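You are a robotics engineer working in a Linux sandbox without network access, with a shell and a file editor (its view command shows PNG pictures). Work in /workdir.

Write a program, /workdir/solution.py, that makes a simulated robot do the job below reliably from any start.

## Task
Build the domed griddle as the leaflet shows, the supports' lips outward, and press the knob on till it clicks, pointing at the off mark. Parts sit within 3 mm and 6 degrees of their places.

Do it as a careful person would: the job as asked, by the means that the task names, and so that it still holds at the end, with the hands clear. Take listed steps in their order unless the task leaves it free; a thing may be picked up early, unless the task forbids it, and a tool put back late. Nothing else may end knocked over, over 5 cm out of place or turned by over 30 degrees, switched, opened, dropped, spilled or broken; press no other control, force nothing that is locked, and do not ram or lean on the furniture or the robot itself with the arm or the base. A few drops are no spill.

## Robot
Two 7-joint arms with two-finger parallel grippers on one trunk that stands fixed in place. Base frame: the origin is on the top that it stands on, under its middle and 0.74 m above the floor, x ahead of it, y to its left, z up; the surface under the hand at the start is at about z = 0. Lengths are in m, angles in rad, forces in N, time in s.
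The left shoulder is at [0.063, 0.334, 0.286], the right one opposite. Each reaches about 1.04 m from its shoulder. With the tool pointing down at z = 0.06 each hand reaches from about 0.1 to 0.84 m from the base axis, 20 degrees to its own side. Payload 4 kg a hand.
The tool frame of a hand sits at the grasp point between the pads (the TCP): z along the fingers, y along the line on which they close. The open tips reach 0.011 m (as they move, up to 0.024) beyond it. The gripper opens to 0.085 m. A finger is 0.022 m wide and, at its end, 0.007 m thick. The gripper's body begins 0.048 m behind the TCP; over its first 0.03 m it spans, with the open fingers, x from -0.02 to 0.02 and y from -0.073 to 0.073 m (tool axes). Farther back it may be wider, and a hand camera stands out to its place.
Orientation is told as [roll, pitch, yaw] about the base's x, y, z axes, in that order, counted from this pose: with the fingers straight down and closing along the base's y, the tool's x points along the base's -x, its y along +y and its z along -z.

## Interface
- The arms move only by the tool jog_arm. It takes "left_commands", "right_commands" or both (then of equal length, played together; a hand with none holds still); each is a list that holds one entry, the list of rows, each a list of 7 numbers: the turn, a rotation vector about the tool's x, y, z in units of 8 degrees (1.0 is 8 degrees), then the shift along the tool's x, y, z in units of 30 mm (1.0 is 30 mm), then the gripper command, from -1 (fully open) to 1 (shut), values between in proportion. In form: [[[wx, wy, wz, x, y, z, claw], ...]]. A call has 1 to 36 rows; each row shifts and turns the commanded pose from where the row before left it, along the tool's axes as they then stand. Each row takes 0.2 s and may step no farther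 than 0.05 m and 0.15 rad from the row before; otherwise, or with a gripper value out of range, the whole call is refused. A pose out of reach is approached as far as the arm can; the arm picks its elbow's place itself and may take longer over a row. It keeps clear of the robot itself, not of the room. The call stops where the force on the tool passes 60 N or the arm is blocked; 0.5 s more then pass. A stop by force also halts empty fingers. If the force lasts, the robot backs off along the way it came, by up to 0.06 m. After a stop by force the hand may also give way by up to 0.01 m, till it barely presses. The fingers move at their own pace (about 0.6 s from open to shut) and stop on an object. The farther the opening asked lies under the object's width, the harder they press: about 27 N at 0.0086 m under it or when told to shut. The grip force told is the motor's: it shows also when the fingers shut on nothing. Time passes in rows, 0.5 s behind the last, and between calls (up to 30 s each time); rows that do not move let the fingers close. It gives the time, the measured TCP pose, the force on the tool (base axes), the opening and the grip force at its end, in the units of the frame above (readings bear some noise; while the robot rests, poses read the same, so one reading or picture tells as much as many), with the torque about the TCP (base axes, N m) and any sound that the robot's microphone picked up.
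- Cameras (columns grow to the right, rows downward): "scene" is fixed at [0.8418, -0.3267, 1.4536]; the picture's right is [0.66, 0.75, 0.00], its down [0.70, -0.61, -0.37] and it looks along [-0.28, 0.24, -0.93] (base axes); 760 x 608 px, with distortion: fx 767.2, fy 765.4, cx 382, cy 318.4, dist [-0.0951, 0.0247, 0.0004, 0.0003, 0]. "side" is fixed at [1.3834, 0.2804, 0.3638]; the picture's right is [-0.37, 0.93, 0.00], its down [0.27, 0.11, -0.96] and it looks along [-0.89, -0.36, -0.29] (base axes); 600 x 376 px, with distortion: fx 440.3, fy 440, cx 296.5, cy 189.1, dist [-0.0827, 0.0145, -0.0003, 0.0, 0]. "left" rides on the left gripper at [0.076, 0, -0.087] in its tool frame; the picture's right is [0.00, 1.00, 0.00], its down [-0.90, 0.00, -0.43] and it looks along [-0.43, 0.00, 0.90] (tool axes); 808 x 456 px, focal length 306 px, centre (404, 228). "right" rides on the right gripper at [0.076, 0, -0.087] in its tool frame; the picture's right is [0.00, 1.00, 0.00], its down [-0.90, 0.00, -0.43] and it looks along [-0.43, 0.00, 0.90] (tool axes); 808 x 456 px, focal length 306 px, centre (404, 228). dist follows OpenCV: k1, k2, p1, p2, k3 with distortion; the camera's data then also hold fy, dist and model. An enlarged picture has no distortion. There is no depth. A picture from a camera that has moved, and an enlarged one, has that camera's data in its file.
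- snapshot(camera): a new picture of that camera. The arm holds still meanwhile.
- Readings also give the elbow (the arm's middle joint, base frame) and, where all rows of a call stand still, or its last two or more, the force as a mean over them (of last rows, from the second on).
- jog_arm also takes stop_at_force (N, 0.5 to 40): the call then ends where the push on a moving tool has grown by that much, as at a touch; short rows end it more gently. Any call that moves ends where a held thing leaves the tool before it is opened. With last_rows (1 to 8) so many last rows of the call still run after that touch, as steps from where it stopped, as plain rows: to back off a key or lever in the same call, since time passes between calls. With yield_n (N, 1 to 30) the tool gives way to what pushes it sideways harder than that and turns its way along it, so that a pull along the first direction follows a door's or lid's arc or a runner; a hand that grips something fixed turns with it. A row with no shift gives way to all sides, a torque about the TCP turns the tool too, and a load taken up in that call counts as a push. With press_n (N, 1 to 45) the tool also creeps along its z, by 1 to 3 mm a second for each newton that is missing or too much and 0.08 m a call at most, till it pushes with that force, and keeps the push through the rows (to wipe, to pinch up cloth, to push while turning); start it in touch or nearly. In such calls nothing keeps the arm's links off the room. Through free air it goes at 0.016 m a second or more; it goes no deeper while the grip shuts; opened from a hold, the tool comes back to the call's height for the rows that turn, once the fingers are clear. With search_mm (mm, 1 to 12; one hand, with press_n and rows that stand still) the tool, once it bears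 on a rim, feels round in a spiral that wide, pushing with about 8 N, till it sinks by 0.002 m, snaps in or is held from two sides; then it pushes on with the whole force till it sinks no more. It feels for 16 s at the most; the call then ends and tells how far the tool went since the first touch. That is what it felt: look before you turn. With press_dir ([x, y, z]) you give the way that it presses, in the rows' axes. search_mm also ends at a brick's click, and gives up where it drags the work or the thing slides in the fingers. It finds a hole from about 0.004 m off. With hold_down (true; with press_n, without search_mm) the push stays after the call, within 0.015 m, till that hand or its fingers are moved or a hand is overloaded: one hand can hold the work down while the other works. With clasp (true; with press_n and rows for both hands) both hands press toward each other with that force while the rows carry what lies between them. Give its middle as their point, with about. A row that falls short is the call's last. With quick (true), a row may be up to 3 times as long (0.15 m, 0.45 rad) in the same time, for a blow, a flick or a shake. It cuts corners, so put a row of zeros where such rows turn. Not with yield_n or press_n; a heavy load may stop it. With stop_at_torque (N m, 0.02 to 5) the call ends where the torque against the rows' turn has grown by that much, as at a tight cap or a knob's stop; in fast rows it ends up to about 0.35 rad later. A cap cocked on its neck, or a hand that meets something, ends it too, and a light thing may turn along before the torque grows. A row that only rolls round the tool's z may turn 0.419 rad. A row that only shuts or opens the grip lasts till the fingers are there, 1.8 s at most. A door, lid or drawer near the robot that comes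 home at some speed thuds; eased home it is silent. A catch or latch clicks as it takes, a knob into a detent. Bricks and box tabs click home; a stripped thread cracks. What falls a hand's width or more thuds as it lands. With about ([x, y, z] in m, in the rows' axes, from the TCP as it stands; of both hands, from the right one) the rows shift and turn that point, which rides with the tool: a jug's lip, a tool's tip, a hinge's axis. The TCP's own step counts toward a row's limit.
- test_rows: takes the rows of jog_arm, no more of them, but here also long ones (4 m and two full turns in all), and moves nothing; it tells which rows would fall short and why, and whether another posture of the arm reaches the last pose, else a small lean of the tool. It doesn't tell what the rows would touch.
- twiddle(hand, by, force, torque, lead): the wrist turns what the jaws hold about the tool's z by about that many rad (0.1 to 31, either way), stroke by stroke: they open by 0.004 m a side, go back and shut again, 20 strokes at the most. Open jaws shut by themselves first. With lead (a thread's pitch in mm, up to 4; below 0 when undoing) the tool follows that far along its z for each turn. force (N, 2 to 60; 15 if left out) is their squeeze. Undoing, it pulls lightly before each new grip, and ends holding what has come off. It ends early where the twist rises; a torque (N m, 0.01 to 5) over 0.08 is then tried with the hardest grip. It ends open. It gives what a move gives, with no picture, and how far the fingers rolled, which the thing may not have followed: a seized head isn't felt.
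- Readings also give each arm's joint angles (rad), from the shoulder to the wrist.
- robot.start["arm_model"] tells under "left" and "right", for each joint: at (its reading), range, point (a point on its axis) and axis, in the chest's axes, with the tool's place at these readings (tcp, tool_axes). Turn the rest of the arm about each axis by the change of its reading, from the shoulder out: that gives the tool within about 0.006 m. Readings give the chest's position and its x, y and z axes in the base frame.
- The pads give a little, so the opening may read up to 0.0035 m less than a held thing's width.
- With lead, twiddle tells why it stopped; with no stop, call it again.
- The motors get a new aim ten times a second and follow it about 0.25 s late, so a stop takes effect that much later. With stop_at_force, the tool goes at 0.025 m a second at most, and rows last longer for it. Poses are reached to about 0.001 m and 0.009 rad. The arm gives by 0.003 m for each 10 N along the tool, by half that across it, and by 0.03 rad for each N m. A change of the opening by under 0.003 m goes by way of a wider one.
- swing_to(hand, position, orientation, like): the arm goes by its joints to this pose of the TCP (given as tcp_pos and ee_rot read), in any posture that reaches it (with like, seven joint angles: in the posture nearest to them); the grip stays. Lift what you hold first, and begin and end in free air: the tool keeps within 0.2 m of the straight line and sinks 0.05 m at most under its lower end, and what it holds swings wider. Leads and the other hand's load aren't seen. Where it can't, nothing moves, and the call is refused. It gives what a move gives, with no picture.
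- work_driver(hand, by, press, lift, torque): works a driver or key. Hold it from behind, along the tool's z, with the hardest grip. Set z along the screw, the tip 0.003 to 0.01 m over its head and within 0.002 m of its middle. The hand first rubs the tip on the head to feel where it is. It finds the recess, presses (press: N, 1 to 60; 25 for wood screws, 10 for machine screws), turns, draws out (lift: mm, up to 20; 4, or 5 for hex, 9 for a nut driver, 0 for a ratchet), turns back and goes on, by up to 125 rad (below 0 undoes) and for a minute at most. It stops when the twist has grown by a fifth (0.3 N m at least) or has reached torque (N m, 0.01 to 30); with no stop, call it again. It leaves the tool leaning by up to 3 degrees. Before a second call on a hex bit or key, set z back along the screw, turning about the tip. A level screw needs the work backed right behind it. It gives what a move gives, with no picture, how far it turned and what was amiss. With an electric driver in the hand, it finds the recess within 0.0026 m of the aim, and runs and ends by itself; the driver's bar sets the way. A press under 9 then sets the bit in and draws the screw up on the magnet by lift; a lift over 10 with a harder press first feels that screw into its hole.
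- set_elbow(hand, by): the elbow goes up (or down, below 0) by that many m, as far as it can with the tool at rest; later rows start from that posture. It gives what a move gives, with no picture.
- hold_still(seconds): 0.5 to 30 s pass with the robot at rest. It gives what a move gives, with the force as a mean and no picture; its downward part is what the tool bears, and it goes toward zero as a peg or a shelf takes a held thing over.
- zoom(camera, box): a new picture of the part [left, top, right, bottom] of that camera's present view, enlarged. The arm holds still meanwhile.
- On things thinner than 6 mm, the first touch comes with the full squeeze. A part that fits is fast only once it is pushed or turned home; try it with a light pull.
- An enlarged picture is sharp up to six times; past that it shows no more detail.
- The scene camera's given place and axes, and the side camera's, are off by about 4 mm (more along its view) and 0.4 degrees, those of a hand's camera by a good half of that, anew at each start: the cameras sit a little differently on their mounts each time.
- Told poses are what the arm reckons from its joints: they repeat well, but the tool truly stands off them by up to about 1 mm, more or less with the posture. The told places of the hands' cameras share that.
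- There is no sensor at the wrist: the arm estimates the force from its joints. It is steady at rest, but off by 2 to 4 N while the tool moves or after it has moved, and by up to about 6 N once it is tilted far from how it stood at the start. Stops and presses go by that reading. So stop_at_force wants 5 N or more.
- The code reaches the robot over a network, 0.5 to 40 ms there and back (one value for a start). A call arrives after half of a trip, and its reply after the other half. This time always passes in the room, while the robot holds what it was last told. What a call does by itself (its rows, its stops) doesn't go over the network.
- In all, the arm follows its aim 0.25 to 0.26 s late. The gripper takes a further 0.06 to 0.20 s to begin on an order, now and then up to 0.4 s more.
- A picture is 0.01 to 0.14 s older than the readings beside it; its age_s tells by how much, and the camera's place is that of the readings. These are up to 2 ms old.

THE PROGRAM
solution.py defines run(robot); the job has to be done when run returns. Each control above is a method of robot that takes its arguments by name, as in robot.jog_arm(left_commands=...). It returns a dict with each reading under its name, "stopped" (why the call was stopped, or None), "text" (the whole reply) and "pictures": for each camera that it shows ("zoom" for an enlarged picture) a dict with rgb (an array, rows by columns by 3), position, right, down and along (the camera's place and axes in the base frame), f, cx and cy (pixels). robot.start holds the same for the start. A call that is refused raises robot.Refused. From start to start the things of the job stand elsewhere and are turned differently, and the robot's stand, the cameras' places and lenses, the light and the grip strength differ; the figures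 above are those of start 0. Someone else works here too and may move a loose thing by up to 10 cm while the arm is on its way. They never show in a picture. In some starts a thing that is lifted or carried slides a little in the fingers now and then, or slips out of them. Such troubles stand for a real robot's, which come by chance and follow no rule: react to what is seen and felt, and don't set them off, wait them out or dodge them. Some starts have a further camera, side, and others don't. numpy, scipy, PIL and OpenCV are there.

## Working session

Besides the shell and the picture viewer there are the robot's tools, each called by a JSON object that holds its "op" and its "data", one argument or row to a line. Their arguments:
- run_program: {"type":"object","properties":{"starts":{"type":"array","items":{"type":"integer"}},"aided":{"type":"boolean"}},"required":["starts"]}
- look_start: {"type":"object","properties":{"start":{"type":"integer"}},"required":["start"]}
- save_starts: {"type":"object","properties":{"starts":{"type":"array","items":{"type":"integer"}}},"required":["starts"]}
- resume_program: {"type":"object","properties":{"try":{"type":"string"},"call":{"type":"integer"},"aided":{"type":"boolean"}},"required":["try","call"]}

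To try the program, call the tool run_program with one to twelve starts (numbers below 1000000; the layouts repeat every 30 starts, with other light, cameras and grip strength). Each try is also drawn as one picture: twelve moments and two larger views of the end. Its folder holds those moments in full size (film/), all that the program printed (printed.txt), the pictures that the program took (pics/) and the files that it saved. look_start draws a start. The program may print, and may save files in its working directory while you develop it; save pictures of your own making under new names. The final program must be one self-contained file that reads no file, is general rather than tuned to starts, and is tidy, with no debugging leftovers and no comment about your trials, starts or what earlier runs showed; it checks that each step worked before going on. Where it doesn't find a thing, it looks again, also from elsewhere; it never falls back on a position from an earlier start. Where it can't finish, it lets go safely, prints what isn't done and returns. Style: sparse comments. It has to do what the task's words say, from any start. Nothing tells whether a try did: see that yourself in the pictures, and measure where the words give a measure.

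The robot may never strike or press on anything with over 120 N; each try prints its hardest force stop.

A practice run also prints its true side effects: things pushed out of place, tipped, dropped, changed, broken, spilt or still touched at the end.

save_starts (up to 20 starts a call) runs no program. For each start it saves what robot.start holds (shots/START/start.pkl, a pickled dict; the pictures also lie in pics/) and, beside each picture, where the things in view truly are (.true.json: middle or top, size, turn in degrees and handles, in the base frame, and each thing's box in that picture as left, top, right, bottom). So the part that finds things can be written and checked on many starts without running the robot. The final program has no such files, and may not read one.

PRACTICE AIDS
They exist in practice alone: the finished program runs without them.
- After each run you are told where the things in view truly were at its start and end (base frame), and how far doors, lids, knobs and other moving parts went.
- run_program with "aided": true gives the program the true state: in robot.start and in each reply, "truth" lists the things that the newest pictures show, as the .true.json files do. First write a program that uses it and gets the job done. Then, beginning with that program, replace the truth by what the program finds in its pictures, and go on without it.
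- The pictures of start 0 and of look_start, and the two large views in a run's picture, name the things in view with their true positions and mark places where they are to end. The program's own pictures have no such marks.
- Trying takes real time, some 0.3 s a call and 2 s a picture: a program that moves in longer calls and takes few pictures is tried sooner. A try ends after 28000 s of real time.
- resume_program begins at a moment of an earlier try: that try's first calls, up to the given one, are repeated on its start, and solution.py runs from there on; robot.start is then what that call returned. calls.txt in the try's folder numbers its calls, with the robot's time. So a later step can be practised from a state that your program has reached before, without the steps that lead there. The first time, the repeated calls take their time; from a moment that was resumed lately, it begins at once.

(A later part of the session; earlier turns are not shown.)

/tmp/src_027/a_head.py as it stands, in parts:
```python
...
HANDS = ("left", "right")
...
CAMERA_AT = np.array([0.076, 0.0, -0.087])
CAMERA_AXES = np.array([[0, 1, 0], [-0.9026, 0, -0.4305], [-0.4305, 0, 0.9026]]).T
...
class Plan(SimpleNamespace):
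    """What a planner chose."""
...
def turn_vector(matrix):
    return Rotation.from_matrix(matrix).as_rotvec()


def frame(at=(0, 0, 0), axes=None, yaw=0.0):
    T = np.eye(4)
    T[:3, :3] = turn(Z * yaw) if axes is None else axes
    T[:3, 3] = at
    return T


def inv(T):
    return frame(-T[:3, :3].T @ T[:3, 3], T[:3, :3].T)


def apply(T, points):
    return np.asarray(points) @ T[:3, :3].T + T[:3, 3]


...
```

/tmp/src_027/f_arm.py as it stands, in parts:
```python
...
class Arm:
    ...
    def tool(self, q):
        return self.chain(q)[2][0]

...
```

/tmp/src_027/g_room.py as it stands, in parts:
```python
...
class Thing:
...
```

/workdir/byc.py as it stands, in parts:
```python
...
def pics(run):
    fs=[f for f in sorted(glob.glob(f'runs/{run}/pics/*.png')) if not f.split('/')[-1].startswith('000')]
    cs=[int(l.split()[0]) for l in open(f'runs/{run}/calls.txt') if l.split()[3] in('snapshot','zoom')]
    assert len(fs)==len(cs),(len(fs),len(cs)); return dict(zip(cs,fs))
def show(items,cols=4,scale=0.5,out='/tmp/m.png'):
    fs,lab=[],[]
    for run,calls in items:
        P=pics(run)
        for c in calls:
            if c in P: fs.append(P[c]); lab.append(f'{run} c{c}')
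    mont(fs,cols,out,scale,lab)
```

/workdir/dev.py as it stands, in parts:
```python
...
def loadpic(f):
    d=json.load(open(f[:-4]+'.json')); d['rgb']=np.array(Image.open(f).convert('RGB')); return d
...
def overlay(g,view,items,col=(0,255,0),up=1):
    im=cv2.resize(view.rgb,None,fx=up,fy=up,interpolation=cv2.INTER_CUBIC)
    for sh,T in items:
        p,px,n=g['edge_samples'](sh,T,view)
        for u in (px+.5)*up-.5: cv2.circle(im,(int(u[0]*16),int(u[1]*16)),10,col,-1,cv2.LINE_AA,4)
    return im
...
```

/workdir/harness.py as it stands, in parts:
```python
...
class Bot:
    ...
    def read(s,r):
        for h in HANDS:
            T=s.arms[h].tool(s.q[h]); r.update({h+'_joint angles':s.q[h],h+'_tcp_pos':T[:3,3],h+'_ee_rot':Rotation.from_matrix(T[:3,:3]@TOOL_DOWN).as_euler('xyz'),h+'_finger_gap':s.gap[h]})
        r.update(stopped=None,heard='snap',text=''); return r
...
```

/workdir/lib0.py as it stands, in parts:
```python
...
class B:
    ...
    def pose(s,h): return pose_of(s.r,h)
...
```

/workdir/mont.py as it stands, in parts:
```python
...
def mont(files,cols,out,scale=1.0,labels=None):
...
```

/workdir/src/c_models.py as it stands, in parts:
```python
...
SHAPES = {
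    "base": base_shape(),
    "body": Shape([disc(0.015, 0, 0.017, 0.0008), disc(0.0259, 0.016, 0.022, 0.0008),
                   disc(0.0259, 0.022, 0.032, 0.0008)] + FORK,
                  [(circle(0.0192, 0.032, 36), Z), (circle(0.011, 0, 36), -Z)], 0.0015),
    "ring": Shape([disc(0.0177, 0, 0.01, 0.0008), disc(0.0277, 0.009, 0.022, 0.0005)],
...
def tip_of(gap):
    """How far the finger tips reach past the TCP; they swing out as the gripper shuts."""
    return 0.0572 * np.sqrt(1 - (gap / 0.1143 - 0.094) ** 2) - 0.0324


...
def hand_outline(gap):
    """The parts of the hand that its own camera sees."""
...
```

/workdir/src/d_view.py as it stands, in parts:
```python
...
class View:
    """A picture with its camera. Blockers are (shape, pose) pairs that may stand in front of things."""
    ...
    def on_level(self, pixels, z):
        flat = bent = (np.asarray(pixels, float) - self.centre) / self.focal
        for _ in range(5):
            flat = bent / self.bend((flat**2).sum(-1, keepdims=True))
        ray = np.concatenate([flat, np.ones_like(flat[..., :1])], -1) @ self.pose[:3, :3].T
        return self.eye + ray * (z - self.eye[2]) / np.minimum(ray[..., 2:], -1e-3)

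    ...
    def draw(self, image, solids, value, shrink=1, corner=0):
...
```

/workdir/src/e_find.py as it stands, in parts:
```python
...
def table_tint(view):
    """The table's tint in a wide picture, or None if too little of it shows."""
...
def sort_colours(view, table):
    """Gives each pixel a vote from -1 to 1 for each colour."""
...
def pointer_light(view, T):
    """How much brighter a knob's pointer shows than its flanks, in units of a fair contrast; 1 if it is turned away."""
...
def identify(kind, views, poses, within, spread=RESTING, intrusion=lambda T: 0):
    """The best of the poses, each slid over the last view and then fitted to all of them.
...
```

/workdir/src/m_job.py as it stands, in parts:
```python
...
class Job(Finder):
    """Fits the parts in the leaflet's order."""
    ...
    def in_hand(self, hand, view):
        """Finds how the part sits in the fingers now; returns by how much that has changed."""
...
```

```bash
cd /workdir && cat src/g_room.py; cat byc.py held.py replay.py; ls runs/031_start142 runs/031_start142/pics | head -30; cat runs/031_start138/printed.txt; cat runs/031_start145/printed.txt
```

```text
# ---------------------------------------------------------------- the room, and ways through it

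FLOOR, CEILING = 0.07, 0.25
LEVERS = np.array([0.8, 0.8, 0.5, 0.6, 0.3, 0.3, 0.1])
BERTHS = {"base": 0.0012, "leaflet": 0.005, "trunk": 0.005, "column": 0.006, "rack": 0.0025}


class Thing:
    def __init__(self, kind, pose):
        self.kind, self.pose, self.shape = kind, pose, SHAPES[kind]
        self.seat, self.trail = None, []
        self.rough, self.studied = kind in PAINT, False

    @property
    def middle(self):
        return apply(self.pose, self.shape.middle)

    @property
    def top(self):
        return apply(self.pose, self.shape.vertices)[:, 2].max()

    @property
    def berth(self):
        return BERTHS.get(self.kind, 0.003 if self.seat is None else 0.0015)

    def distance(self, points):
        return self.shape.distance(apply(inv(self.pose), points))


def spacing(one, other):
    """The least distance between two sets of balls, for each row of them."""
    (a, ra), (b, rb) = [(centres[..., radii > 0.003, :], radii[radii > 0.003]) for centres, radii in (one, other)]
    squares = (a**2).sum(-1)[..., None] + (b**2).sum(-1)[..., None, :] - 2 * a @ np.swapaxes(b, -1, -2)
    return (np.sqrt(squares.clip(0)) - ra[:, None] - rb).min((-1, -2))


def other(hand):
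    return HANDS[hand == "left"]


class Room:
    """What is known of the surroundings. Leeway is distance over berth: under 1 is too close."""

    def __init__(self, rig):
        self.rig, self.arms, self.table, self.walls = rig, rig.arms, None, []
        self.columns = {hand: Thing("column", frame(arm.shoulder * [1, 1, 0])) for hand, arm in self.arms.items()}
        self.things = [Thing("trunk", frame()), *self.columns.values()]
        self.random = np.random.default_rng(0)

    def all(self, kind):
        return [thing for thing in self.things if thing.kind == kind]

    def loose(self, *kinds):
        return [thing for thing in self.things if thing.kind in kinds and thing.seat is None]

    def free_seats(self, kind):
        return [seat for seat in SEATS[kind] if not any(thing.seat is seat for thing in self.things)]

    def one(self, kind):
        return next(iter(self.all(kind)), None)

    def set_walls(self):
        """A wall backs the table behind the leaflet; others may stand a little off its ends."""
        leaflet = self.one("leaflet")
        back = np.sign(apply(inv(self.table), leaflet.middle)[1] if leaflet else -inv(self.table)[1, 3])
        for way, distance in ((back * Y, TABLE_HALF[1] + 0.015), (X, TABLE_HALF[0] + 0.15), (-X, TABLE_HALF[0] + 0.15)):
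            way = self.table[:3, :3] @ way
            self.walls.append((way, way @ self.table[:3, 3] + distance))

    def inland(self, points):
        """How far inside the table's edge the points are."""
        return (TABLE_HALF - np.abs(apply(inv(self.table), points)[..., :2])).min(-1)

    def leeway(self, centres, radii, skip=()):
        radii = np.broadcast_to(radii, centres.shape[:-1])
        ratio = ((centres[..., 2] - radii) / 0.0012).clip(max=6)
        for way, distance in self.walls:
            ratio = np.minimum(ratio, (distance - centres @ way - radii) / 0.015)
        for thing in self.things:
            if thing not in skip:
                local, shape = apply(inv(thing.pose), centres), thing.shape
                near = (np.abs(local - shape.middle) - shape.half).max(-1) < radii + 6 * thing.berth
                ratio[near] = np.minimum(ratio[near], (shape.distance(local[near]) - radii[near]) / thing.berth)
        return ratio.min(-1)

    def hand_leeway(self, tools, gap, skip=(), margin=0.0):
        centres, radii = hand_balls(gap)
        return self.leeway(apply_each(tools, centres), radii + margin, skip)

    def link_leeway(self, hand, q, margin=0.0):
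        """The leeway of the arm's links, and of the whole arm from the other one when that stands upright."""
        centres, radii = self.balls(hand, q)
        upright = self.arms[other(hand)].shoulder + np.outer([0, 0.06, 0.12, 0.18], Z), np.full(4, 0.058)
        return np.min([self.leeway(centres[:, 2:9], radii[2:9] + margin, [self.columns[hand]]),
                       self.leeway(centres[:, 9:16], radii[9:16] + margin + 0.005),
                       spacing((centres, radii), upright) / 0.04], 0)

    def balls(self, hand, q=None, gap=None):
        """Balls that cover the arm, its hand and what that holds."""
        arm = self.arms[hand]
        places, _, tools = arm.chain(self.rig.joints(hand) if q is None else q)
        (links, link_radii), (centres, radii) = arm.balls(places), hand_balls(gap or self.rig.gap(hand))
        load = self.rig.held[hand]
        if load:
            tips = load.thing.shape.vertices[(load.thing.shape.vertices @ BALL.T).argmax(0)]
            centres, radii = np.vstack([centres, apply(load.grip, tips)]), np.r_[radii, np.full(len(tips), 0.0035)]
        return np.concatenate([links, apply_each(tools, centres)], 1), np.r_[link_radii, radii]

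    def arms_apart(self, hand, q):
        """The distance from this arm in the postures q to the other one as it stands."""
        return spacing(self.balls(hand, q), self.balls(other(hand)))

    def travel_leeway(self, hand, q):
        """The leeway with the wider margins for swinging; a load is to stay low and over the table."""
        centres, radii = self.balls(hand, q)
        ratios = [self.leeway(centres[:, 2:9], radii[2:9] + 0.01, [self.columns[hand]]),
                  self.leeway(centres[:, 9:], radii[9:] + 0.012),
                  1 + ((centres[..., 2] - radii).min(1) - FLOOR) / 0.01,
                  spacing((centres, radii), self.balls(other(hand))) / 0.035]
        if self.rig.held[hand]:
            load, edge = centres[:, -1], min(0.08, self.inland(self.balls(hand)[0][0, -1]))
            ratios += [1 + (self.inland(load) - edge) / 0.08, 1 + (CEILING - load[:, 2]) / 0.05]
        return np.min(ratios, 0)

    def route(self, hand, goal):
        """Postures, joined by straight lines of the joints, that lead to goal; None if there is no way."""
        arm, start = self.arms[hand], self.rig.joints(hand)
        ends = self.travel_leeway(hand, np.array([start, goal])).clip(max=1) - 0.15

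        def free(a, b):
            steps = np.linspace(a, b, int(np.abs(b - a) @ LEVERS / 0.02) + 3)
            for q in (steps[::6], steps):
                need = np.minimum(*(end + 8 * np.abs(q - p) @ LEVERS for end, p in zip(ends, (start, goal))))
                if (self.travel_leeway(hand, q) < need.clip(max=0.85)).any():
                    return False
            return True

        def length(a, b):
            return np.abs(a - b).max(-1) + np.abs(a - b) @ LEVERS

        def extended(tree, q):
            paths = tree[:1] + sorted(tree[1:], key=lambda path: length(path[-1], q))[:1]
            return next((path + [q] for path in paths if free(path[-1], q)), None)

        if ends[1] < 0.35:
            return None
        if free(start, goal):
            return [goal]
        trees = [[start]], [[goal]]
        for wide in (0.15, 0.3, 0.45, 0.6, 0.8, 1.0):
            via = start + self.random.uniform(0, 1, (400, 1)) * (goal - start) + self.random.normal(0, wide, (400, 7))
            for end in (start, goal):
                hops = np.vstack([np.outer((0.05, 0.1, 0.2, 0.3), Z), self.random.normal(0.1 * Z, 0.08, (12, 3))])
                lifted = shifted(np.tile(arm.tool(end), (len(hops), 1, 1)), hops)
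                via = np.vstack([via, arm.solve(np.tile(end, (len(hops), 1)), lifted, 8)[0]])
            via = via[(arm.slack(via) > 0.1) & (via[:, 3] > 0.3) & (np.abs(via[:, 5]) > 0.15)]
            via = via[self.travel_leeway(hand, via) > 1]
            for q in via[np.argsort(length(start, via) + length(via, goal))[:40]]:
                there, back = (extended(tree, q) for tree in trees)
                if there and back:
                    return there[1:] + back[-2::-1]
                for tree, path in zip(trees, (there, back)):
                    tree += [path] if path else []
        return None

    def parking(self, hand, way, stay):
        """A posture that keeps this arm away from the other one's postures, most of all from those in stay."""
        arm, now = self.arms[hand], self.rig.joints(hand)
        grid = itertools.product(np.linspace(-1.6, 1.6, 13), (-0.7, -0.35, 0, 0.35), [0], (0.6, 1.0, 1.4, 1.8), [0],
                                 (1.0, 1.5, 1.85), [np.clip(now[6] * arm.sign[6], -2.6, 2.6)])
        q = np.array(list(grid)) * arm.sign
        centres, radii = self.balls(hand, q)
        leeway = np.minimum(self.link_leeway(hand, q), self.leeway(centres[:, 16:], radii[16:] + 0.03))
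        gaps = [spacing((centres, radii), self.balls(other(hand), p)) for p in (*way, *stay)]
        passing, staying = np.split(np.clip(gaps, -0.03, 0.15), [len(way)])
        cost = (arm.strain(q) + 0.3 * np.abs(q - now).max(1) + 2 / leeway.clip(0.1) + centres[..., 2].max(1)
                - 10 * passing.mean(0) - 15 * staying.min(0))
        return q[np.argmin(cost + 100 * (leeway < 1.2))]

    def lookouts(self, hand, point, distance):
        """Postures from which the hand's camera sees the point, with their costs."""
        arm = self.arms[hand]
        aim = CAMERA_AT + distance * CAMERA_AXES @ unit(np.array([0, -0.1, 1]))
        tilts = np.repeat([0, 0.3, -0.3, 0.6, -0.6, 0.9], 18)
        tools = np.array([frame(point, yaw=k * PI / 9) @ frame(axes=TOOL_DOWN @ turn(Y * tilt)) @ frame(-aim)
                          for k, tilt in enumerate(tilts)])
        around = point + circle(0.025, 0.005, 4)
        tall = [thing for thing in self.things if thing.kind in ("trunk", "column", "leaflet")]
        hidden = np.array([sum(t.shape.hides(apply(inv(t.pose), eye), apply(inv(t.pose), around)).sum() for t in tall)
                           for eye in apply_each(tools, CAMERA_AT[None])[:, 0]])
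        q, index = arm.postures(tools)
        centres, radii = self.balls(hand, q)
        leeway = np.minimum(self.link_leeway(hand, q, 0.01), self.leeway(centres[:, 16:], radii[16:] + 0.012))
        keep = (leeway > 1) & ((centres[..., 2] - radii).min(1) > FLOOR)
        cost = (arm.strain(q) + 2 / leeway.clip(0.1) + 2 * tilts[index] ** 2 + hidden[index]
                + 0.15 * np.abs(q - self.rig.joints(hand)).max(1))
        order = np.argsort(cost[keep])
        return q[keep][order], cost[keep][order]


import glob,sys
from mont import mont
def pics(run):
    fs=[f for f in sorted(glob.glob(f'runs/{run}/pics/*.png')) if not f.split('/')[-1].startswith('000')]
    cs=[int(l.split()[0]) for l in open(f'runs/{run}/calls.txt') if l.split()[3] in('snapshot','zoom')]
    assert len(fs)==len(cs),(len(fs),len(cs)); return dict(zip(cs,fs))
def show(items,cols=4,scale=0.5,out='/tmp/m.png'):
    fs,lab=[],[]
    for run,calls in items:
        P=pics(run)
        for c in calls:
            if c in P: fs.append(P[c]); lab.append(f'{run} c{c}')
    mont(fs,cols,out,scale,lab)
from replay import *
import os
def dataset():
    if os.path.exists('/tmp/held.pkl'): return pickle.load(open('/tmp/held.pkl','rb'))
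    D=[]
    for f in sorted(glob.glob('/workdir/runs/*/views.pkl')):
        run=f.split('/')[-2]
        if run<'016': continue
        V=views_in(run)
        for i,d in enumerate(V):
            if not d['wide'] and d['camera'] in d['held'] and d['tint'] is not None and d['held'][d['camera']][0] in PAINT:
                d['run']=run; d['kind'],d['grip']=d['held'][d['camera']]; d['snap']=V[i-1]; D.append(d)
    pickle.dump(D,open('/tmp/held.pkl','wb')); return D
def fit(d,grip=None):
    f=finder_of(d); v=view_of(d); f.rig.held[d['camera']]=l=Plan(thing=Thing(d['kind'],None),grip=d['grip'] if grip is None else grip)
    try: f.in_hand(d['camera'],v)
    except Trouble: return v,None
    return v,l.grip
if __name__=='__main__':
    D=dataset(); print(len(D),np.unique([d['kind'] for d in D],return_counts=True))
    ims=[];lab=[]
    for d in D:
        if (d['run'],d['call']) in [('022_start6',138),('023_start61',130),('021_start20',172),('018_start24',645),('023_start61',136),('021_start20',148)]:
            v,g=fit(d); sh=SHAPES[d['kind']]; v.blockers=[]
            print(d['run'],d['call'],err(d,d['kind'],v.tool@d['grip']),err(d,d['kind'],v.tool@g),apart(g,d['grip']))
            ims+=[overlay(G,v,[(sh,v.tool@d['grip'])])[:,200:600],overlay(G,v,[(sh,v.tool@g)],(255,255,0))[:,200:600]]; lab+=[f"{d['run']} {d['call']} before",'after']
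    mont(ims,4,'/tmp/m.png',1,lab)
from dev import *
G=load(); globals().update(G)
np.set_printoptions(precision=2,suppress=True,linewidth=170)
def views_in(run):
    return pickle.load(open(f'/workdir/runs/{run}/views.pkl','rb'))
def view_of(d):
    v=View(dict(d['pic'],rgb=cv2.imdecode(d['png'],1)),d['fix'],d['tool']); v.clear=cv2.imdecode(d['clear'],0)
    if d['tint'] is not None: sort_colours(v,d['tint'])
    return v
def finder_of(d):
    f=Job.__new__(Job); f.rig=SimpleNamespace(held=dict.fromkeys(HANDS),loads=dict,arms={},fixes={}); r=f.room=Room.__new__(Room); r.things=[]; r.table=d['table']; r.walls=d['walls']; f.refuted=[]; f.tour=[]
    for k,T,seat in d['things']:
        t=Thing(k,T); t.seat=None if seat is None else SEATS[k][seat]; r.things.append(t)
    return f
def err(d,kind,T):
    c=apply(T,SHAPES[kind].middle); L=d['truth'].get(kind,[])
    if not L: return None
    t=min(L,key=lambda t:np.linalg.norm(c-t['centre'])); return np.r_[(c-t['centre'])*1e3,np.degrees(wrap(yaw_of(T)-np.radians(t['yaw']))),t['tilt']]
runs/031_start142:
calls.txt
film
film.png
pics
printed.txt
solution.py

runs/031_start142/pics:
000_left.json
000_left.png
000_right.json
000_right.png
000_scene.json
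000_scene.png
000_side.json
000_side.png
003_left.json
003_left.png
006_left.json
006_left.png
009_left.json
009_left.png
013_right.json
013_right.png
017_right.json
017_right.png
020_right.json
020_right.png
025_left.json
Trouble: the body slipped out of the fingers
Trouble: the body isn't where it was
Trouble: the body doesn't sit right
Trouble: the body isn't where it was
Trouble: the body isn't where it was
Trouble: the body isn't where it was
Trouble: the body can't be put there with this grip
Trouble: the knob isn't gripped
Trouble: the knob isn't where it was
The griddle is built.
Trouble: the ring slipped out of the fingers
Trouble: the ring slipped out of the fingers
Trouble: the knob slipped out of the fingers
Trouble: the knob doesn't sit right
Trouble: the knob doesn't sit right
Trouble: the dome may not sit right
The griddle is built.
```

```bash
cd /workdir && cat src/h_grips.py; cat ed.py
```

```text
# ---------------------------------------------------------------- gripping the small parts

# Widths across the part's y and x, height of the grip's middle, how far the tips go past it, their lowest place.
GRIPS = {
    "body": (0.0518, 0.0518, 0.024, 0.005, 0.018),
    "ring": (0.0554, 0.0554, 0.0155, 0.006, 0.003),
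    "cap": (0.0556, 0.0556, 0.0125, 0.0035, 0.004),
    "knob": (0.033, 0.033, 0.011, 0.006, 0.004),
    "support": (0.0132, 0.0218, 0.03, 0.007, 0.0145),
}
# A support can also be pinched end to end, beside its lip or on it: the widths and the grips' middles.
ENDWAYS = ((0.0407, np.array([-0.003, 0, 0.02035])), (0.0517, np.array([0.0078, 0, 0.02585])))
# The lean (degrees) at which an overturned part is set down: the discs then tip upright, the knob lies on its side.
TIPPED = {"body": 70, "ring": 72, "cap": 76, "knob": 90, "support": 90}


def pinches(kind, tight):
    """Ways to pinch a part: a turn that brings y onto the closing line, the width and the grip's middle."""
    across_y, across_x, height = GRIPS[kind][:3]
    heights, step = ([height, 0.017, 0.037][:1 + 2 * tight], 90) if kind == "support" else ([height], 15)
    ways = [(turn(Z * np.radians(yaw)), across_x if yaw % 180 else across_y, h * Z)
            for yaw in range(0, 360, step) for h in heights]
    if tight and kind == "support":
        ways += [(turn(X * side * PI / 2), width, middle) for side in (1, -1) for width, middle in ENDWAYS]
    return ways


def grips(thing, goal, tight=False):
    """Poses of the tool on the part that suit both its place and the goal; in a tight spot also poorer ones."""
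    bite, lowest = GRIPS[thing.kind][3:]
    offsets = corners(np.linspace(-0.009, 0.009, 19), [0], np.arange(bite, -0.001, -0.0005))
    aims = corners((0, -0.008, 0.008), [0], (bite, 0.002)) if tight else [bite * Z]
    misses = 100 * np.linalg.norm((offsets[:, None] - aims) * [0.5, 0, 1], axis=2)
    ups, found = np.array([thing.pose[2, :3], goal[2, :3]]), []
    grounds = np.where(ups[:, 2] > 0.9, lowest, (thing.shape.vertices @ ups.T).min(0) + 0.002)
    grounds = np.maximum(grounds, [0.002 - thing.pose[2, 3], 0.002 - goal[2, 3]])
    for (R, width, middle), tilt in itertools.product(pinches(thing.kind, tight), range(-180, 180, 10)):
        axes = R @ turn(Y * np.radians(tilt)) @ TOOL_DOWN
        leans, slants = np.arccos((-ups @ axes[:, 2]).clip(-1, 1)), np.abs(ups @ axes[:, :2])
        if leans.max() > 1.25 or slants[:, 1].max() > 0.6:
            continue
        tips = middle + offsets @ axes.T
        clear = (tips @ ups.T - slants @ [0.011, width / 2] >= grounds).all(1)
        centres, radii = hand_balls(width + 0.003)
        for k in set(np.where(clear[:, None], misses, np.inf).argmin(0)) if clear.any() else ():
            tool = frame(tips[k] - tip_of(width) * axes[:, 2], axes)
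            if (thing.shape.distance(apply(tool, centres)) - radii).min() > 0.001:
                cost = (leans**2).sum() + 3 * slants[:, 1].sum() + misses[k, 0]
                found.append(Plan(tool=tool, width=width, opening=width + (0.008 if tight else 0.013), cost=cost))
    return found


def backed_off(tools, height):
    """The tool poses lifted straight, and from there up and back till the TCP is that high."""
    near = raised(tools, 0.03)
    way = Z - tools[..., :3, 2]
    return near, shifted(near, way / way[..., 2:] * (height - near[..., 2:3, 3]).clip(0.02))


def approaches(room, hand, tools, gap, height, skip, least=1.0):
    """For each tool pose: the cost of going there from above, and the posture to start from."""
    arm, cost, start = room.arms[hand], np.full(len(tools), np.inf), np.zeros((len(tools), 7))
    near, far = backed_off(tools, height)
    leeway = np.min([room.hand_leeway(T, gap, skip) for T in (tools, (tools + near) / 2, near, (near + far) / 2)]
                    + [room.hand_leeway(far, gap, skip, 0.01)], 0)
    fits = np.flatnonzero(leeway > least)
    q, index = arm.postures(tools[fits]) if len(fits) else ([], [])
    if len(q):
        index = fits[index]
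        above, reached = arm.solve(q, far[index], 6)
        links = np.minimum(room.link_leeway(hand, q), room.link_leeway(hand, above, 0.007))
        total = (np.maximum(arm.strain(q), arm.strain(above)) + 2 / links.clip(0.1) + 2 / leeway[index]
                 + 0.1 * np.abs(above - room.rig.joints(hand)).max(1))
        for k in np.argsort(-total):
            if reached[k] and links[k] > least and above[k, 3] > 0.3:
                cost[index[k]], start[index[k]] = total[k], above[k]
    return cost, start


def beneath(room, thing):
    """The part itself and those that it is to lie on."""
    return [thing] + [t for t in room.things if thing.kind in ROUND and t.seat is not None]


def turns_of(kind, place):
    """The poses in which a part of that kind fills the place."""
    step = 15 if kind in ROUND else 180 if kind == "dome" else 360
    return [place @ frame(yaw=yaw) for yaw in np.radians(range(0, 360, step))]


def picks(room, thing, pose, options, hands, least=1.0):
    """Those of the grips that one of the hands can take on the part in that pose, the best first."""
    found = []
    for hand, opening in itertools.product(hands, {grip.opening for grip in options}):
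        group = [grip for grip in options if grip.opening == opening]
        costs, starts = approaches(room, hand, pose @ [grip.tool for grip in group], opening, 0.115, [thing], least)
        found += [grip.dearer(cost, thing=thing, hand=hand, start=start)
                  for grip, cost, start in zip(group, costs, starts) if np.isfinite(cost)]
    return sorted(found, key=lambda pick: pick.cost)


def plan_move(room, thing, goals, hands=HANDS, least=1.0):
    """The best hand and grip for taking a part from where it is to one of the goals (all leaning alike), or None."""
    best, skip = None, beneath(room, thing)
    options = grips(thing, goals[0], least < 1) if goals else []
    for pick in picks(room, thing, thing.pose, options, hands, least)[:80]:
        if best and pick.cost + 0.7 > best.cost:
            break
        costs, _ = approaches(room, pick.hand, np.array(goals) @ pick.tool, pick.width + 0.008, 0.15, skip)
        pick.cost, pick.goal = pick.cost + costs.min(), goals[costs.argmin()]
        if pick.cost < (best.cost if best else np.inf):
            best = pick
    return best


def open_spots(room, thing):
    """Three points on the table with room round them, the handiest first."""
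    points = corners(np.arange(0.15, 0.8, 0.025), np.arange(-0.8, 0.8, 0.025), [0])
    clear = np.min([t.distance(points + 0.012 * Z) for t in room.things if t is not thing] + [room.inland(points)], 0)
    reach = np.linalg.norm(points[:, None] - [arm.shoulder for arm in room.arms.values()], axis=2).min(1)
    cost = (sum(0.4 * np.linalg.norm(points - t.middle, axis=1) for t in (thing, room.one("base")))
            + sum(np.linalg.norm(points - place, axis=1) < 0.1 for place in thing.trail)
            + np.abs(reach - 0.55) - 5 * clear.clip(max=0.11))
    spots = []
    for k in np.argsort(cost):
        if len(spots) < 3 and clear[k] > 0.06 and all(np.linalg.norm(points[k] - spot) > 0.12 for spot in spots):
            spots.append(points[k])
    return spots


def resting_places(room, thing, roll):
    """Poses in open spots for the part rolled that way; a lying one is to be easy to stand up from them."""
    places = [T for spot in open_spots(room, thing) for T in rests(thing.kind, spot, roll, 45)]
    if not places or abs(places[0][2, 2]) > 0.2:
        return places
    options = sorted(grips(Thing(thing.kind, places[0]), frame()), key=lambda grip: grip.cost)[:4]
    costs = [min((pick.cost for pick in picks(room, thing, T, options, HANDS)), default=99) for T in places]
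    return [T for T, cost in zip(places, costs) if cost < min(costs) + 1.5]


def plan_aside(room, thing, hands=HANDS):
    """A move to an open spot of the table that leaves the part as near to upright as one grip can."""
    sides = circle(TIPPED[thing.kind], 0, 4 if thing.kind == "support" else 12) if thing.pose[2, 2] < -0.5 else []
    as_it_is = [np.degrees(turn_vector(thing.pose[:3, :3]))]
    for rolls, least in (([0 * X], 1), (sides, 1), (as_it_is, 1), (as_it_is, 0.55), (as_it_is, 0.25)):
        plans = [plan_move(room, thing, resting_places(room, thing, roll), hands, least) for roll in rolls]
        if any(plans):
            return min(filter(None, plans), key=lambda plan: plan.cost)
    return None


def sub(f,a,b):
    s=open(f).read(); assert s.count(a)==1,(f,a,s.count(a)); open(f,'w').write(s.replace(a,b))
def cut(f,a,b,new):
    s=open(f).read(); i=s.index(a); j=s.index(b,i); open(f,'w').write(s[:i]+new+s[j:])
A,B,C,D,E_,F_,G_,H,I,J,K,L,M=['src/'+n+'.py' for n in 'a_head b_shapes c_models d_view e_find f_arm g_room h_grips i_dome j_rig k_worker l_finder m_job'.split()]
```

```bash
cd /workdir && cat dev.py | head -60; cat mont.py; cat runs/031_start147/pics/025_*.json | head -40; cut -c1-200 runs/031_start145/calls.txt | awk '{print}' | sed -n '170,290p'
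```

```text
import json,glob,pickle,sys,numpy as np,cv2
from PIL import Image
from mont import mont
STARTS=sorted([int(x.split('/')[-1]) for x in glob.glob('/workdir/shots/*')])
def start(s): return pickle.load(open(f'/workdir/shots/{s}/start.pkl','rb'))
def truth(s):
    T={}
    for f in glob.glob(f'/workdir/shots/{s}/pics/*.true.json'):
        for t in json.load(open(f))['things']: T[(t['name'],tuple(t['centre']))]=t
    return [t for k,t in sorted(T.items())]
def one(T,n): return [t for t in T if n==t['name'].split()[-1]][0]
def loadpic(f):
    d=json.load(open(f[:-4]+'.json')); d['rgb']=np.array(Image.open(f).convert('RGB')); return d
def lastrun(k=1): return sorted(glob.glob('/workdir/runs/*'))[-k]
def load(*names):
    g={}
    for f in sorted(glob.glob('/workdir/src/*.py')):
        if not names or f.split('/')[-1][0] in names: exec(compile(open(f).read(),f,'exec'),g)
    return g
def overlay(g,view,items,col=(0,255,0),up=1):
    im=cv2.resize(view.rgb,None,fx=up,fy=up,interpolation=cv2.INTER_CUBIC)
    for sh,T in items:
        p,px,n=g['edge_samples'](sh,T,view)
        for u in (px+.5)*up-.5: cv2.circle(im,(int(u[0]*16),int(u[1]*16)),10,col,-1,cv2.LINE_AA,4)
    return im
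def rect(view,T,xs,ys,res):
    u,v=np.meshgrid(np.arange(xs[0],xs[1],res),np.arange(ys[1],ys[0],-res))
    P=np.stack([u,v,0*u],-1)@T[:3,:3].T+T[:3,3]; uv=view.project(P).astype('f4')
    return cv2.remap(view.rgb,uv,None,cv2.INTER_LINEAR)
def grid(im,xs,ys,res,step):
    im=im.copy()
    for x in np.arange(np.ceil(xs[0]/step),xs[1]/step):
        u=int(round((x*step-xs[0])/res)); im[::3,min(u,im.shape[1]-1)]=(0,255,0); cv2.putText(im,str(int(round(x*step*1000))),(u+1,10),0,0.35,(255,255,0))
    for y in np.arange(np.ceil(ys[0]/step),ys[1]/step):
        v=int(round((ys[1]-y*step)/res)); im[min(v,im.shape[0]-1),::3]=(0,255,0); cv2.putText(im,str(int(round(y*step*1000))),(1,v-1),0,0.35,(255,255,0))
    return im
import sys,numpy as np
from PIL import Image,ImageDraw
def mont(files,cols,out,scale=1.0,labels=None):
    ims=[Image.open(f).convert('RGB') if isinstance(f,str) else Image.fromarray(f) for f in files]
    w=int(max(i.width for i in ims)*scale);h=int(max(i.height for i in ims)*scale)
    rows=(len(ims)+cols-1)//cols
    M=Image.new('RGB',(w*cols,h*rows))
    for k,i in enumerate(ims):
        j=i.resize((int(i.width*scale),int(i.height*scale)),Image.LANCZOS)
        if labels: ImageDraw.Draw(j).text((3,3),str(labels[k]),fill=(255,255,0))
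        M.paste(j,((k%cols)*w,(k//cols)*h))
    M.save(out)
if __name__=='__main__':
    mont(sys.argv[4:],int(sys.argv[2]),sys.argv[1],float(sys.argv[3]),[f.split('/')[-1][:7] for f in sys.argv[4:]])
170 331.3 s jog_arm
171 334.3 s swing_to
172 334.3 s zoom
173 336.1 s jog_arm
174 339.7 s jog_arm
175 340.8 s jog_arm
176 342.5 s jog_arm
177 346.8 s swing_to
178 349.2 s swing_to
179 349.2 s snapshot
180 350.6 s jog_arm
181 350.6 s snapshot
182 350.8 s zoom
183 352.6 s jog_arm
184 353.7 s jog_arm
185 356.4 s jog_arm
186 357.5 s jog_arm
187 359.0 s jog_arm
188 359.0 s zoom
189 362.6 s swing_to
190 365.9 s swing_to
191 369.1 s swing_to
192 370.6 s swing_to
193 370.6 s snapshot
194 371.2 s zoom
195 374.3 s jog_arm
196 377.1 s swing_to
197 379.3 s swing_to
198 381.9 s swing_to
199 384.4 s swing_to
200 384.4 s zoom
201 386.3 s jog_arm
202 390.6 s jog_arm
203 391.7 s jog_arm
204 393.6 s jog_arm
205 395.4 s swing_to
206 397.9 s swing_to
207 403.1 s swing_to
208 404.6 s jog_arm
209 407.4 s jog_arm
210 408.8 s jog_arm
211 410.9 s jog_arm
212 413.5 s swing_to
213 415.3 s swing_to
214 415.4 s snapshot
215 415.5 s zoom
216 417.5 s jog_arm
217 418.7 s swing_to
218 418.7 s zoom
219 420.2 s jog_arm
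220 423.8 s jog_arm
221 424.9 s jog_arm
222 426.6 s jog_arm
223 429.2 s swing_to
224 430.8 s swing_to
225 432.6 s swing_to
226 432.7 s snapshot
227 434.1 s jog_arm
228 434.1 s snapshot
229 434.2 s zoom
230 436.0 s jog_arm
231 437.1 s jog_arm
232 439.8 s jog_arm
233 441.2 s jog_arm
234 442.9 s jog_arm
235 442.9 s zoom
236 447.9 s swing_to
237 450.4 s swing_to
238 450.4 s snapshot
239 450.9 s zoom
240 454.0 s jog_arm
241 462.4 s swing_to
242 462.4 s zoom
243 464.1 s jog_arm
244 468.4 s jog_arm
245 469.5 s jog_arm
246 471.4 s jog_arm
247 475.1 s swing_to
248 476.5 s jog_arm
249 476.5 s snapshot
250 478.6 s swing_to
251 478.6 s snapshot
252 483.8 s zoom
253 488.8 s swing_to
254 488.8 s snapshot
255 488.9 s zoom
256 491.8 s jog_arm
257 493.6 s swing_to
258 493.6 s zoom
259 495.4 s jog_arm
260 499.8 s jog_arm
261 501.2 s jog_arm
262 503.1 s jog_arm
263 509.1 s swing_to
264 509.1 s snapshot
265 510.8 s jog_arm
266 510.8 s snapshot
267 510.9 s zoom
268 512.9 s jog_arm
269 514.0 s jog_arm
270 515.1 s jog_arm
271 518.1 s jog_arm
272 519.1 s jog_arm
273 520.8 s jog_arm
274 520.8 s zoom
275 522.2 s swing_to
276 522.3 s snapshot
277 522.7 s zoom
278 525.7 s swing_to
279 529.0 s swing_to
280 529.0 s snapshot
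281 529.3 s zoom
282 531.7 s swing_to
283 531.7 s snapshot
284 531.8 s zoom
285 534.8 s jog_arm
286 535.8 s swing_to
287 535.9 s zoom
288 537.6 s jog_arm
289 540.5 s jog_arm
290 541.6 s jog_armcat: 'runs/031_start147/pics/025_*.json': No such file or directory
```

```bash
cd /workdir && export OMP_NUM_THREADS=1 OPENBLAS_NUM_THREADS=1 && python3 -c "
from byc import *
show([('031_start145',[172,182,188,194,200,215,218,229,235,239,242,255,258,267,274,277])],4,0.5)
P=pics('031_start145'); print(P[182]); print(open(P[182][:-4]+'.json').read()[:900])
"
```

```text
runs/031_start145/pics/215_zoom.png
{"position": [0.602, 0.08, 0.1984], "right": [-0.4671, -0.8842, 0.0009], "down": [-0.7985, 0.4222, 0.4291], "along": [-0.3798, 0.1997, -0.9033], "f": 762.5, "cx": 406.5, "cy": 135.7, "age_s": 0.024}
```

View /tmp/m.png

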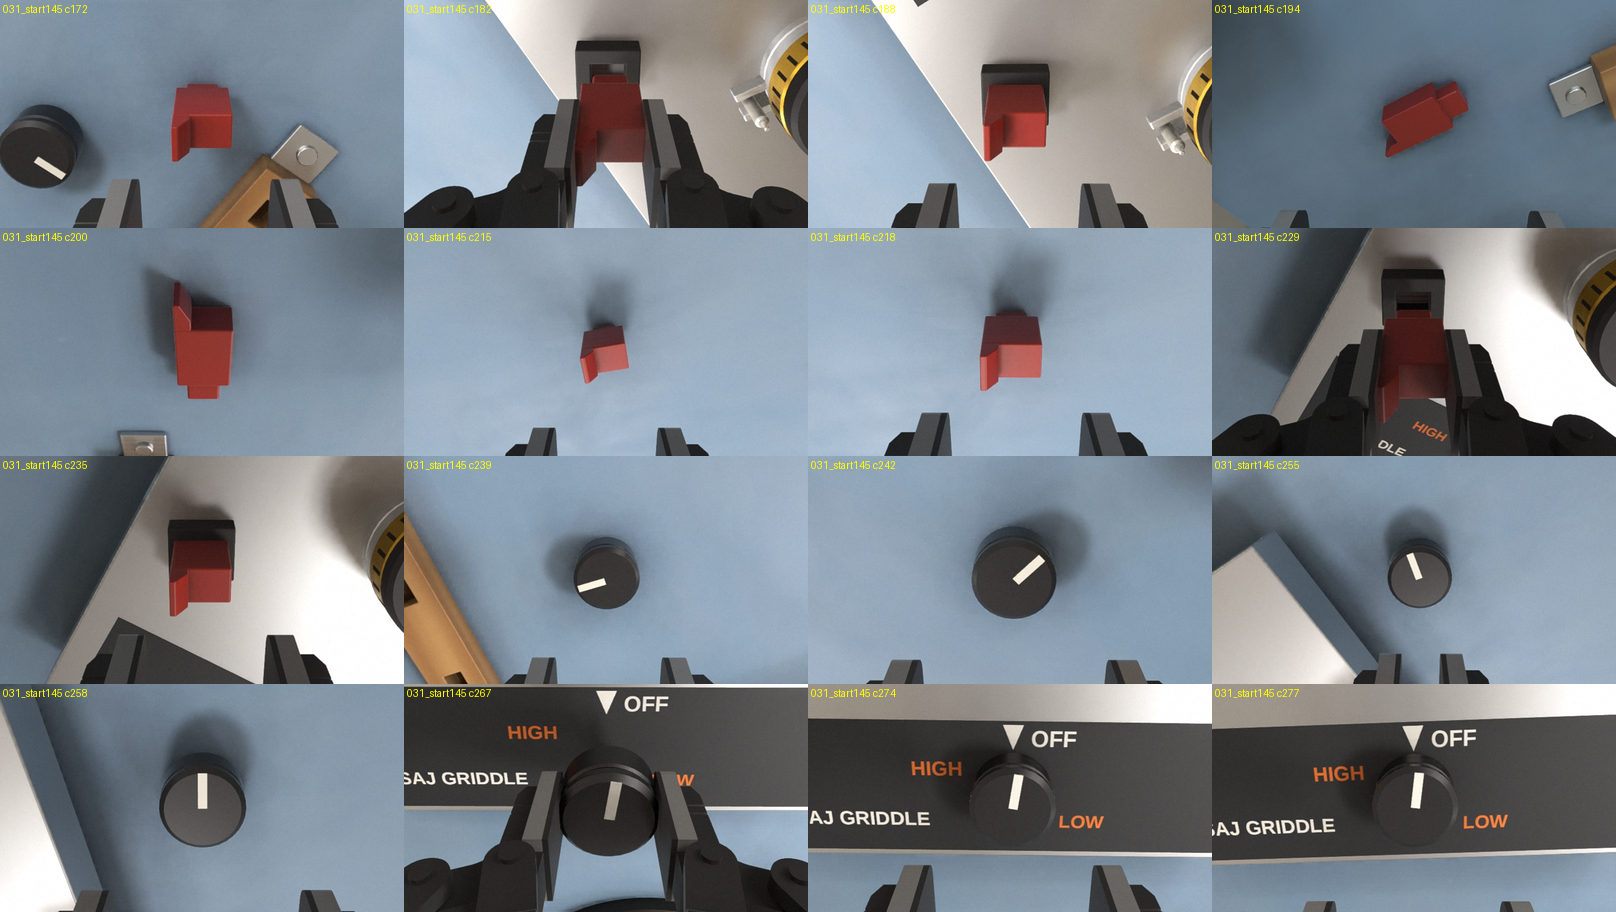

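```bash
cd /workdir && export OMP_NUM_THREADS=1 OPENBLAS_NUM_THREADS=1 && cat > unaided.py <<'EOF'
from replay import *
from byc import pics
def uview(run,call,gap=0.085,tint=None):
    P=pics(run); p=loadpic(P[call]); v=View(p)
    v.tool=v.told@inv(frame(CAMERA_AT,CAMERA_AXES))
    v.draw(v.clear,[apply(v.tool,s) for s in hand_outline(gap)],0)
    if tint is None:
        for c in sorted(P,reverse=True):
            if c<=call and 'zoom' not in P[c] and 'scene' not in P[c]:
                w=View(loadpic(P[c])); w.tool=w.told@inv(frame(CAMERA_AT,CAMERA_AXES)); w.draw(w.clear,[apply(w.tool,s) for s in hand_outline(gap)],0)
                tint=table_tint(w)
                if tint is not None: break
    sort_colours(v,tint); return v
EOF
cat > t11.py <<'EOF'
from unaided import *
from byc import show
for run in ('031_start145','031_start147'):
    P=pics(run); print(run,[c for c in P if 'zoom' in P[c] and c>(250 if '145' in run else 150)])
show([('031_start145',[287,296,297,298,299,300,303,304,305,306,307,308,309,310,311,312,313,314,315,316,317,318,319,320,321,322,323,324,325,326,327,328,329,330,331])],4,0.5)
EOF
python3 t11.py
```

```text
031_start145 [252, 255, 258, 267, 274, 277, 281, 284, 287, 296, 302, 305, 309, 312, 315, 324, 329, 332, 333, 334, 335, 336, 353, 354, 355, 356, 357]
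031_start147 [152, 162, 168, 171, 175, 178, 182, 191, 197, 201, 205, 209, 213, 222, 227, 230, 231, 232, 233, 234, 251, 252, 253, 254, 255, 259]
```

View /tmp/m.png

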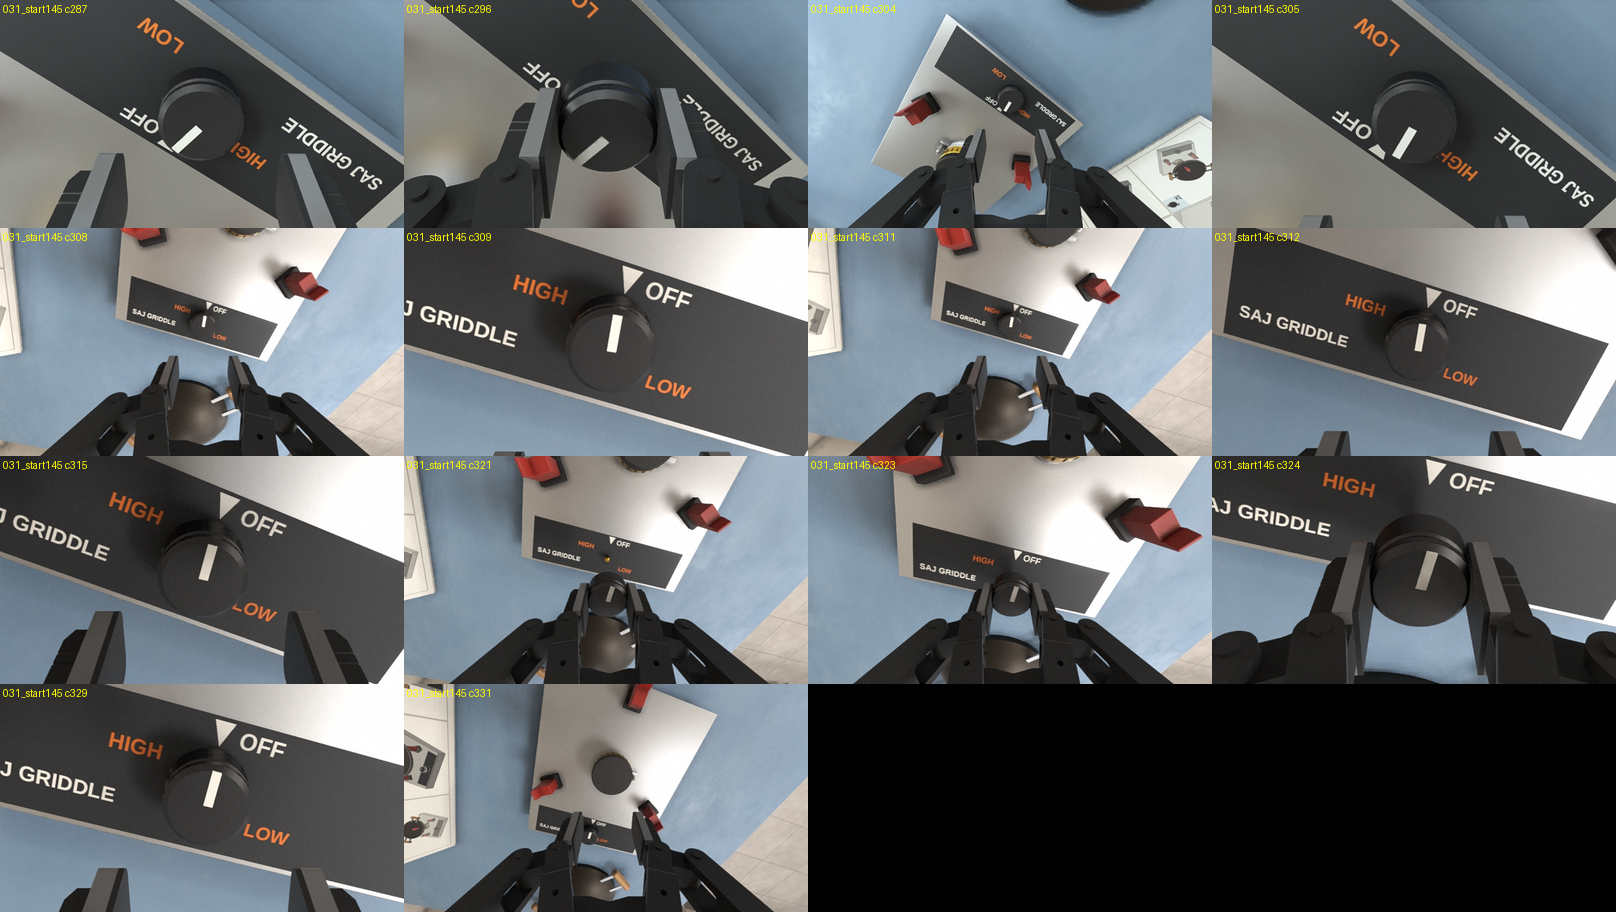

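```bash
cd /workdir && export OMP_NUM_THREADS=1 OPENBLAS_NUM_THREADS=1 && cat > t11.py <<'EOF'
from unaided import *
K=SHAPES['knob']
def finder():
    f=Job.__new__(Job); f.rig=SimpleNamespace(held=dict.fromkeys(HANDS),loads=dict,arms={},fixes={}); return f
ims=[];lab=[]
for run,pick,held,z in (('031_start145',258,267,0),('031_start145',287,296,.041),('031_start145',315,324,.041),('031_start147',152,162,0),('031_start147',182,191,.041),('031_start147',213,222,.041)):
    v=uview(run,pick,0.046)
    c=v.on_level(v.size/2,z+0.011); s=identify('knob',[v],[frame((c[0],c[1],z))],0.012)
    R=v.tool[:3,:3].T@s.pose[:3,:3]
    grip=frame(Z*tip_of(0.033)-R@(0.005*Z),R)
    h=uview(run,held,0.032); f=finder(); f.rig.held['left']=l=Plan(thing=Thing('knob',None),grip=grip)
    f.in_hand('left',h); d=inv(grip)@l.grip
    a=np.radians(np.arange(-30,30.1,1)); L=[pointer_light(h,h.tool@l.grip@frame(yaw=y)) for y in a]
    print(run,held,'lean',np.degrees(np.arccos(-v.tool[2,2])).round(),'change mm',d[:3,3]*1e3,'rot',np.degrees(turn_vector(d[:3,:3])),'best light at',np.degrees(a[np.argmax(L)]),max(L))
    ims+=[overlay(G,v,[(K,s.pose)])[:,200:600],overlay(G,h,[(K,h.tool@grip)])[:,200:600],overlay(G,h,[(K,h.tool@l.grip)],(255,255,0))[:,200:600]]; lab+=[f'{run} {pick}','before','after']
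mont(ims,6,'/tmp/m.png',0.8,lab)
EOF
python3 t11.py
```

```text
031_start145 267 lean nan change mm [ 0.06  0.23 -2.97] rot [-0.14  0.    0.51] best light at -17.0 4.7690606
031_start145 296 lean 0.0 change mm [-0.   -0.31 -1.66] rot [-0.17 -0.15 -0.2 ] best light at 0.0 5.004363
031_start145 324 lean nan change mm [ 0.04  0.32 -3.58] rot [-0.08 -0.01 -5.11] best light at -2.0 4.3451047
031_start147 162 lean nan change mm [ 0.09 -0.05 -0.73] rot [-0.    0.02  0.11] best light at -19.0 4.3260503
031_start147 191 lean nan change mm [ 0.14 -0.05 -1.47] rot [ 0.02  0.01 -0.79] best light at -8.0 4.2610407
031_start147 222 lean 0.0 change mm [ 0.21  0.01 -2.49] rot [-0.11  0.13 -4.6 ] best light at -1.0 4.234686/workdir/t11.py:14: RuntimeWarning: invalid value encountered in arccos
  print(run,held,'lean',np.degrees(np.arccos(-v.tool[2,2])).round(),'change mm',d[:3,3]*1e3,'rot',np.degrees(turn_vector(d[:3,:3])),'best light at',np.degrees(a[np.argmax(L)]),max(L))
```

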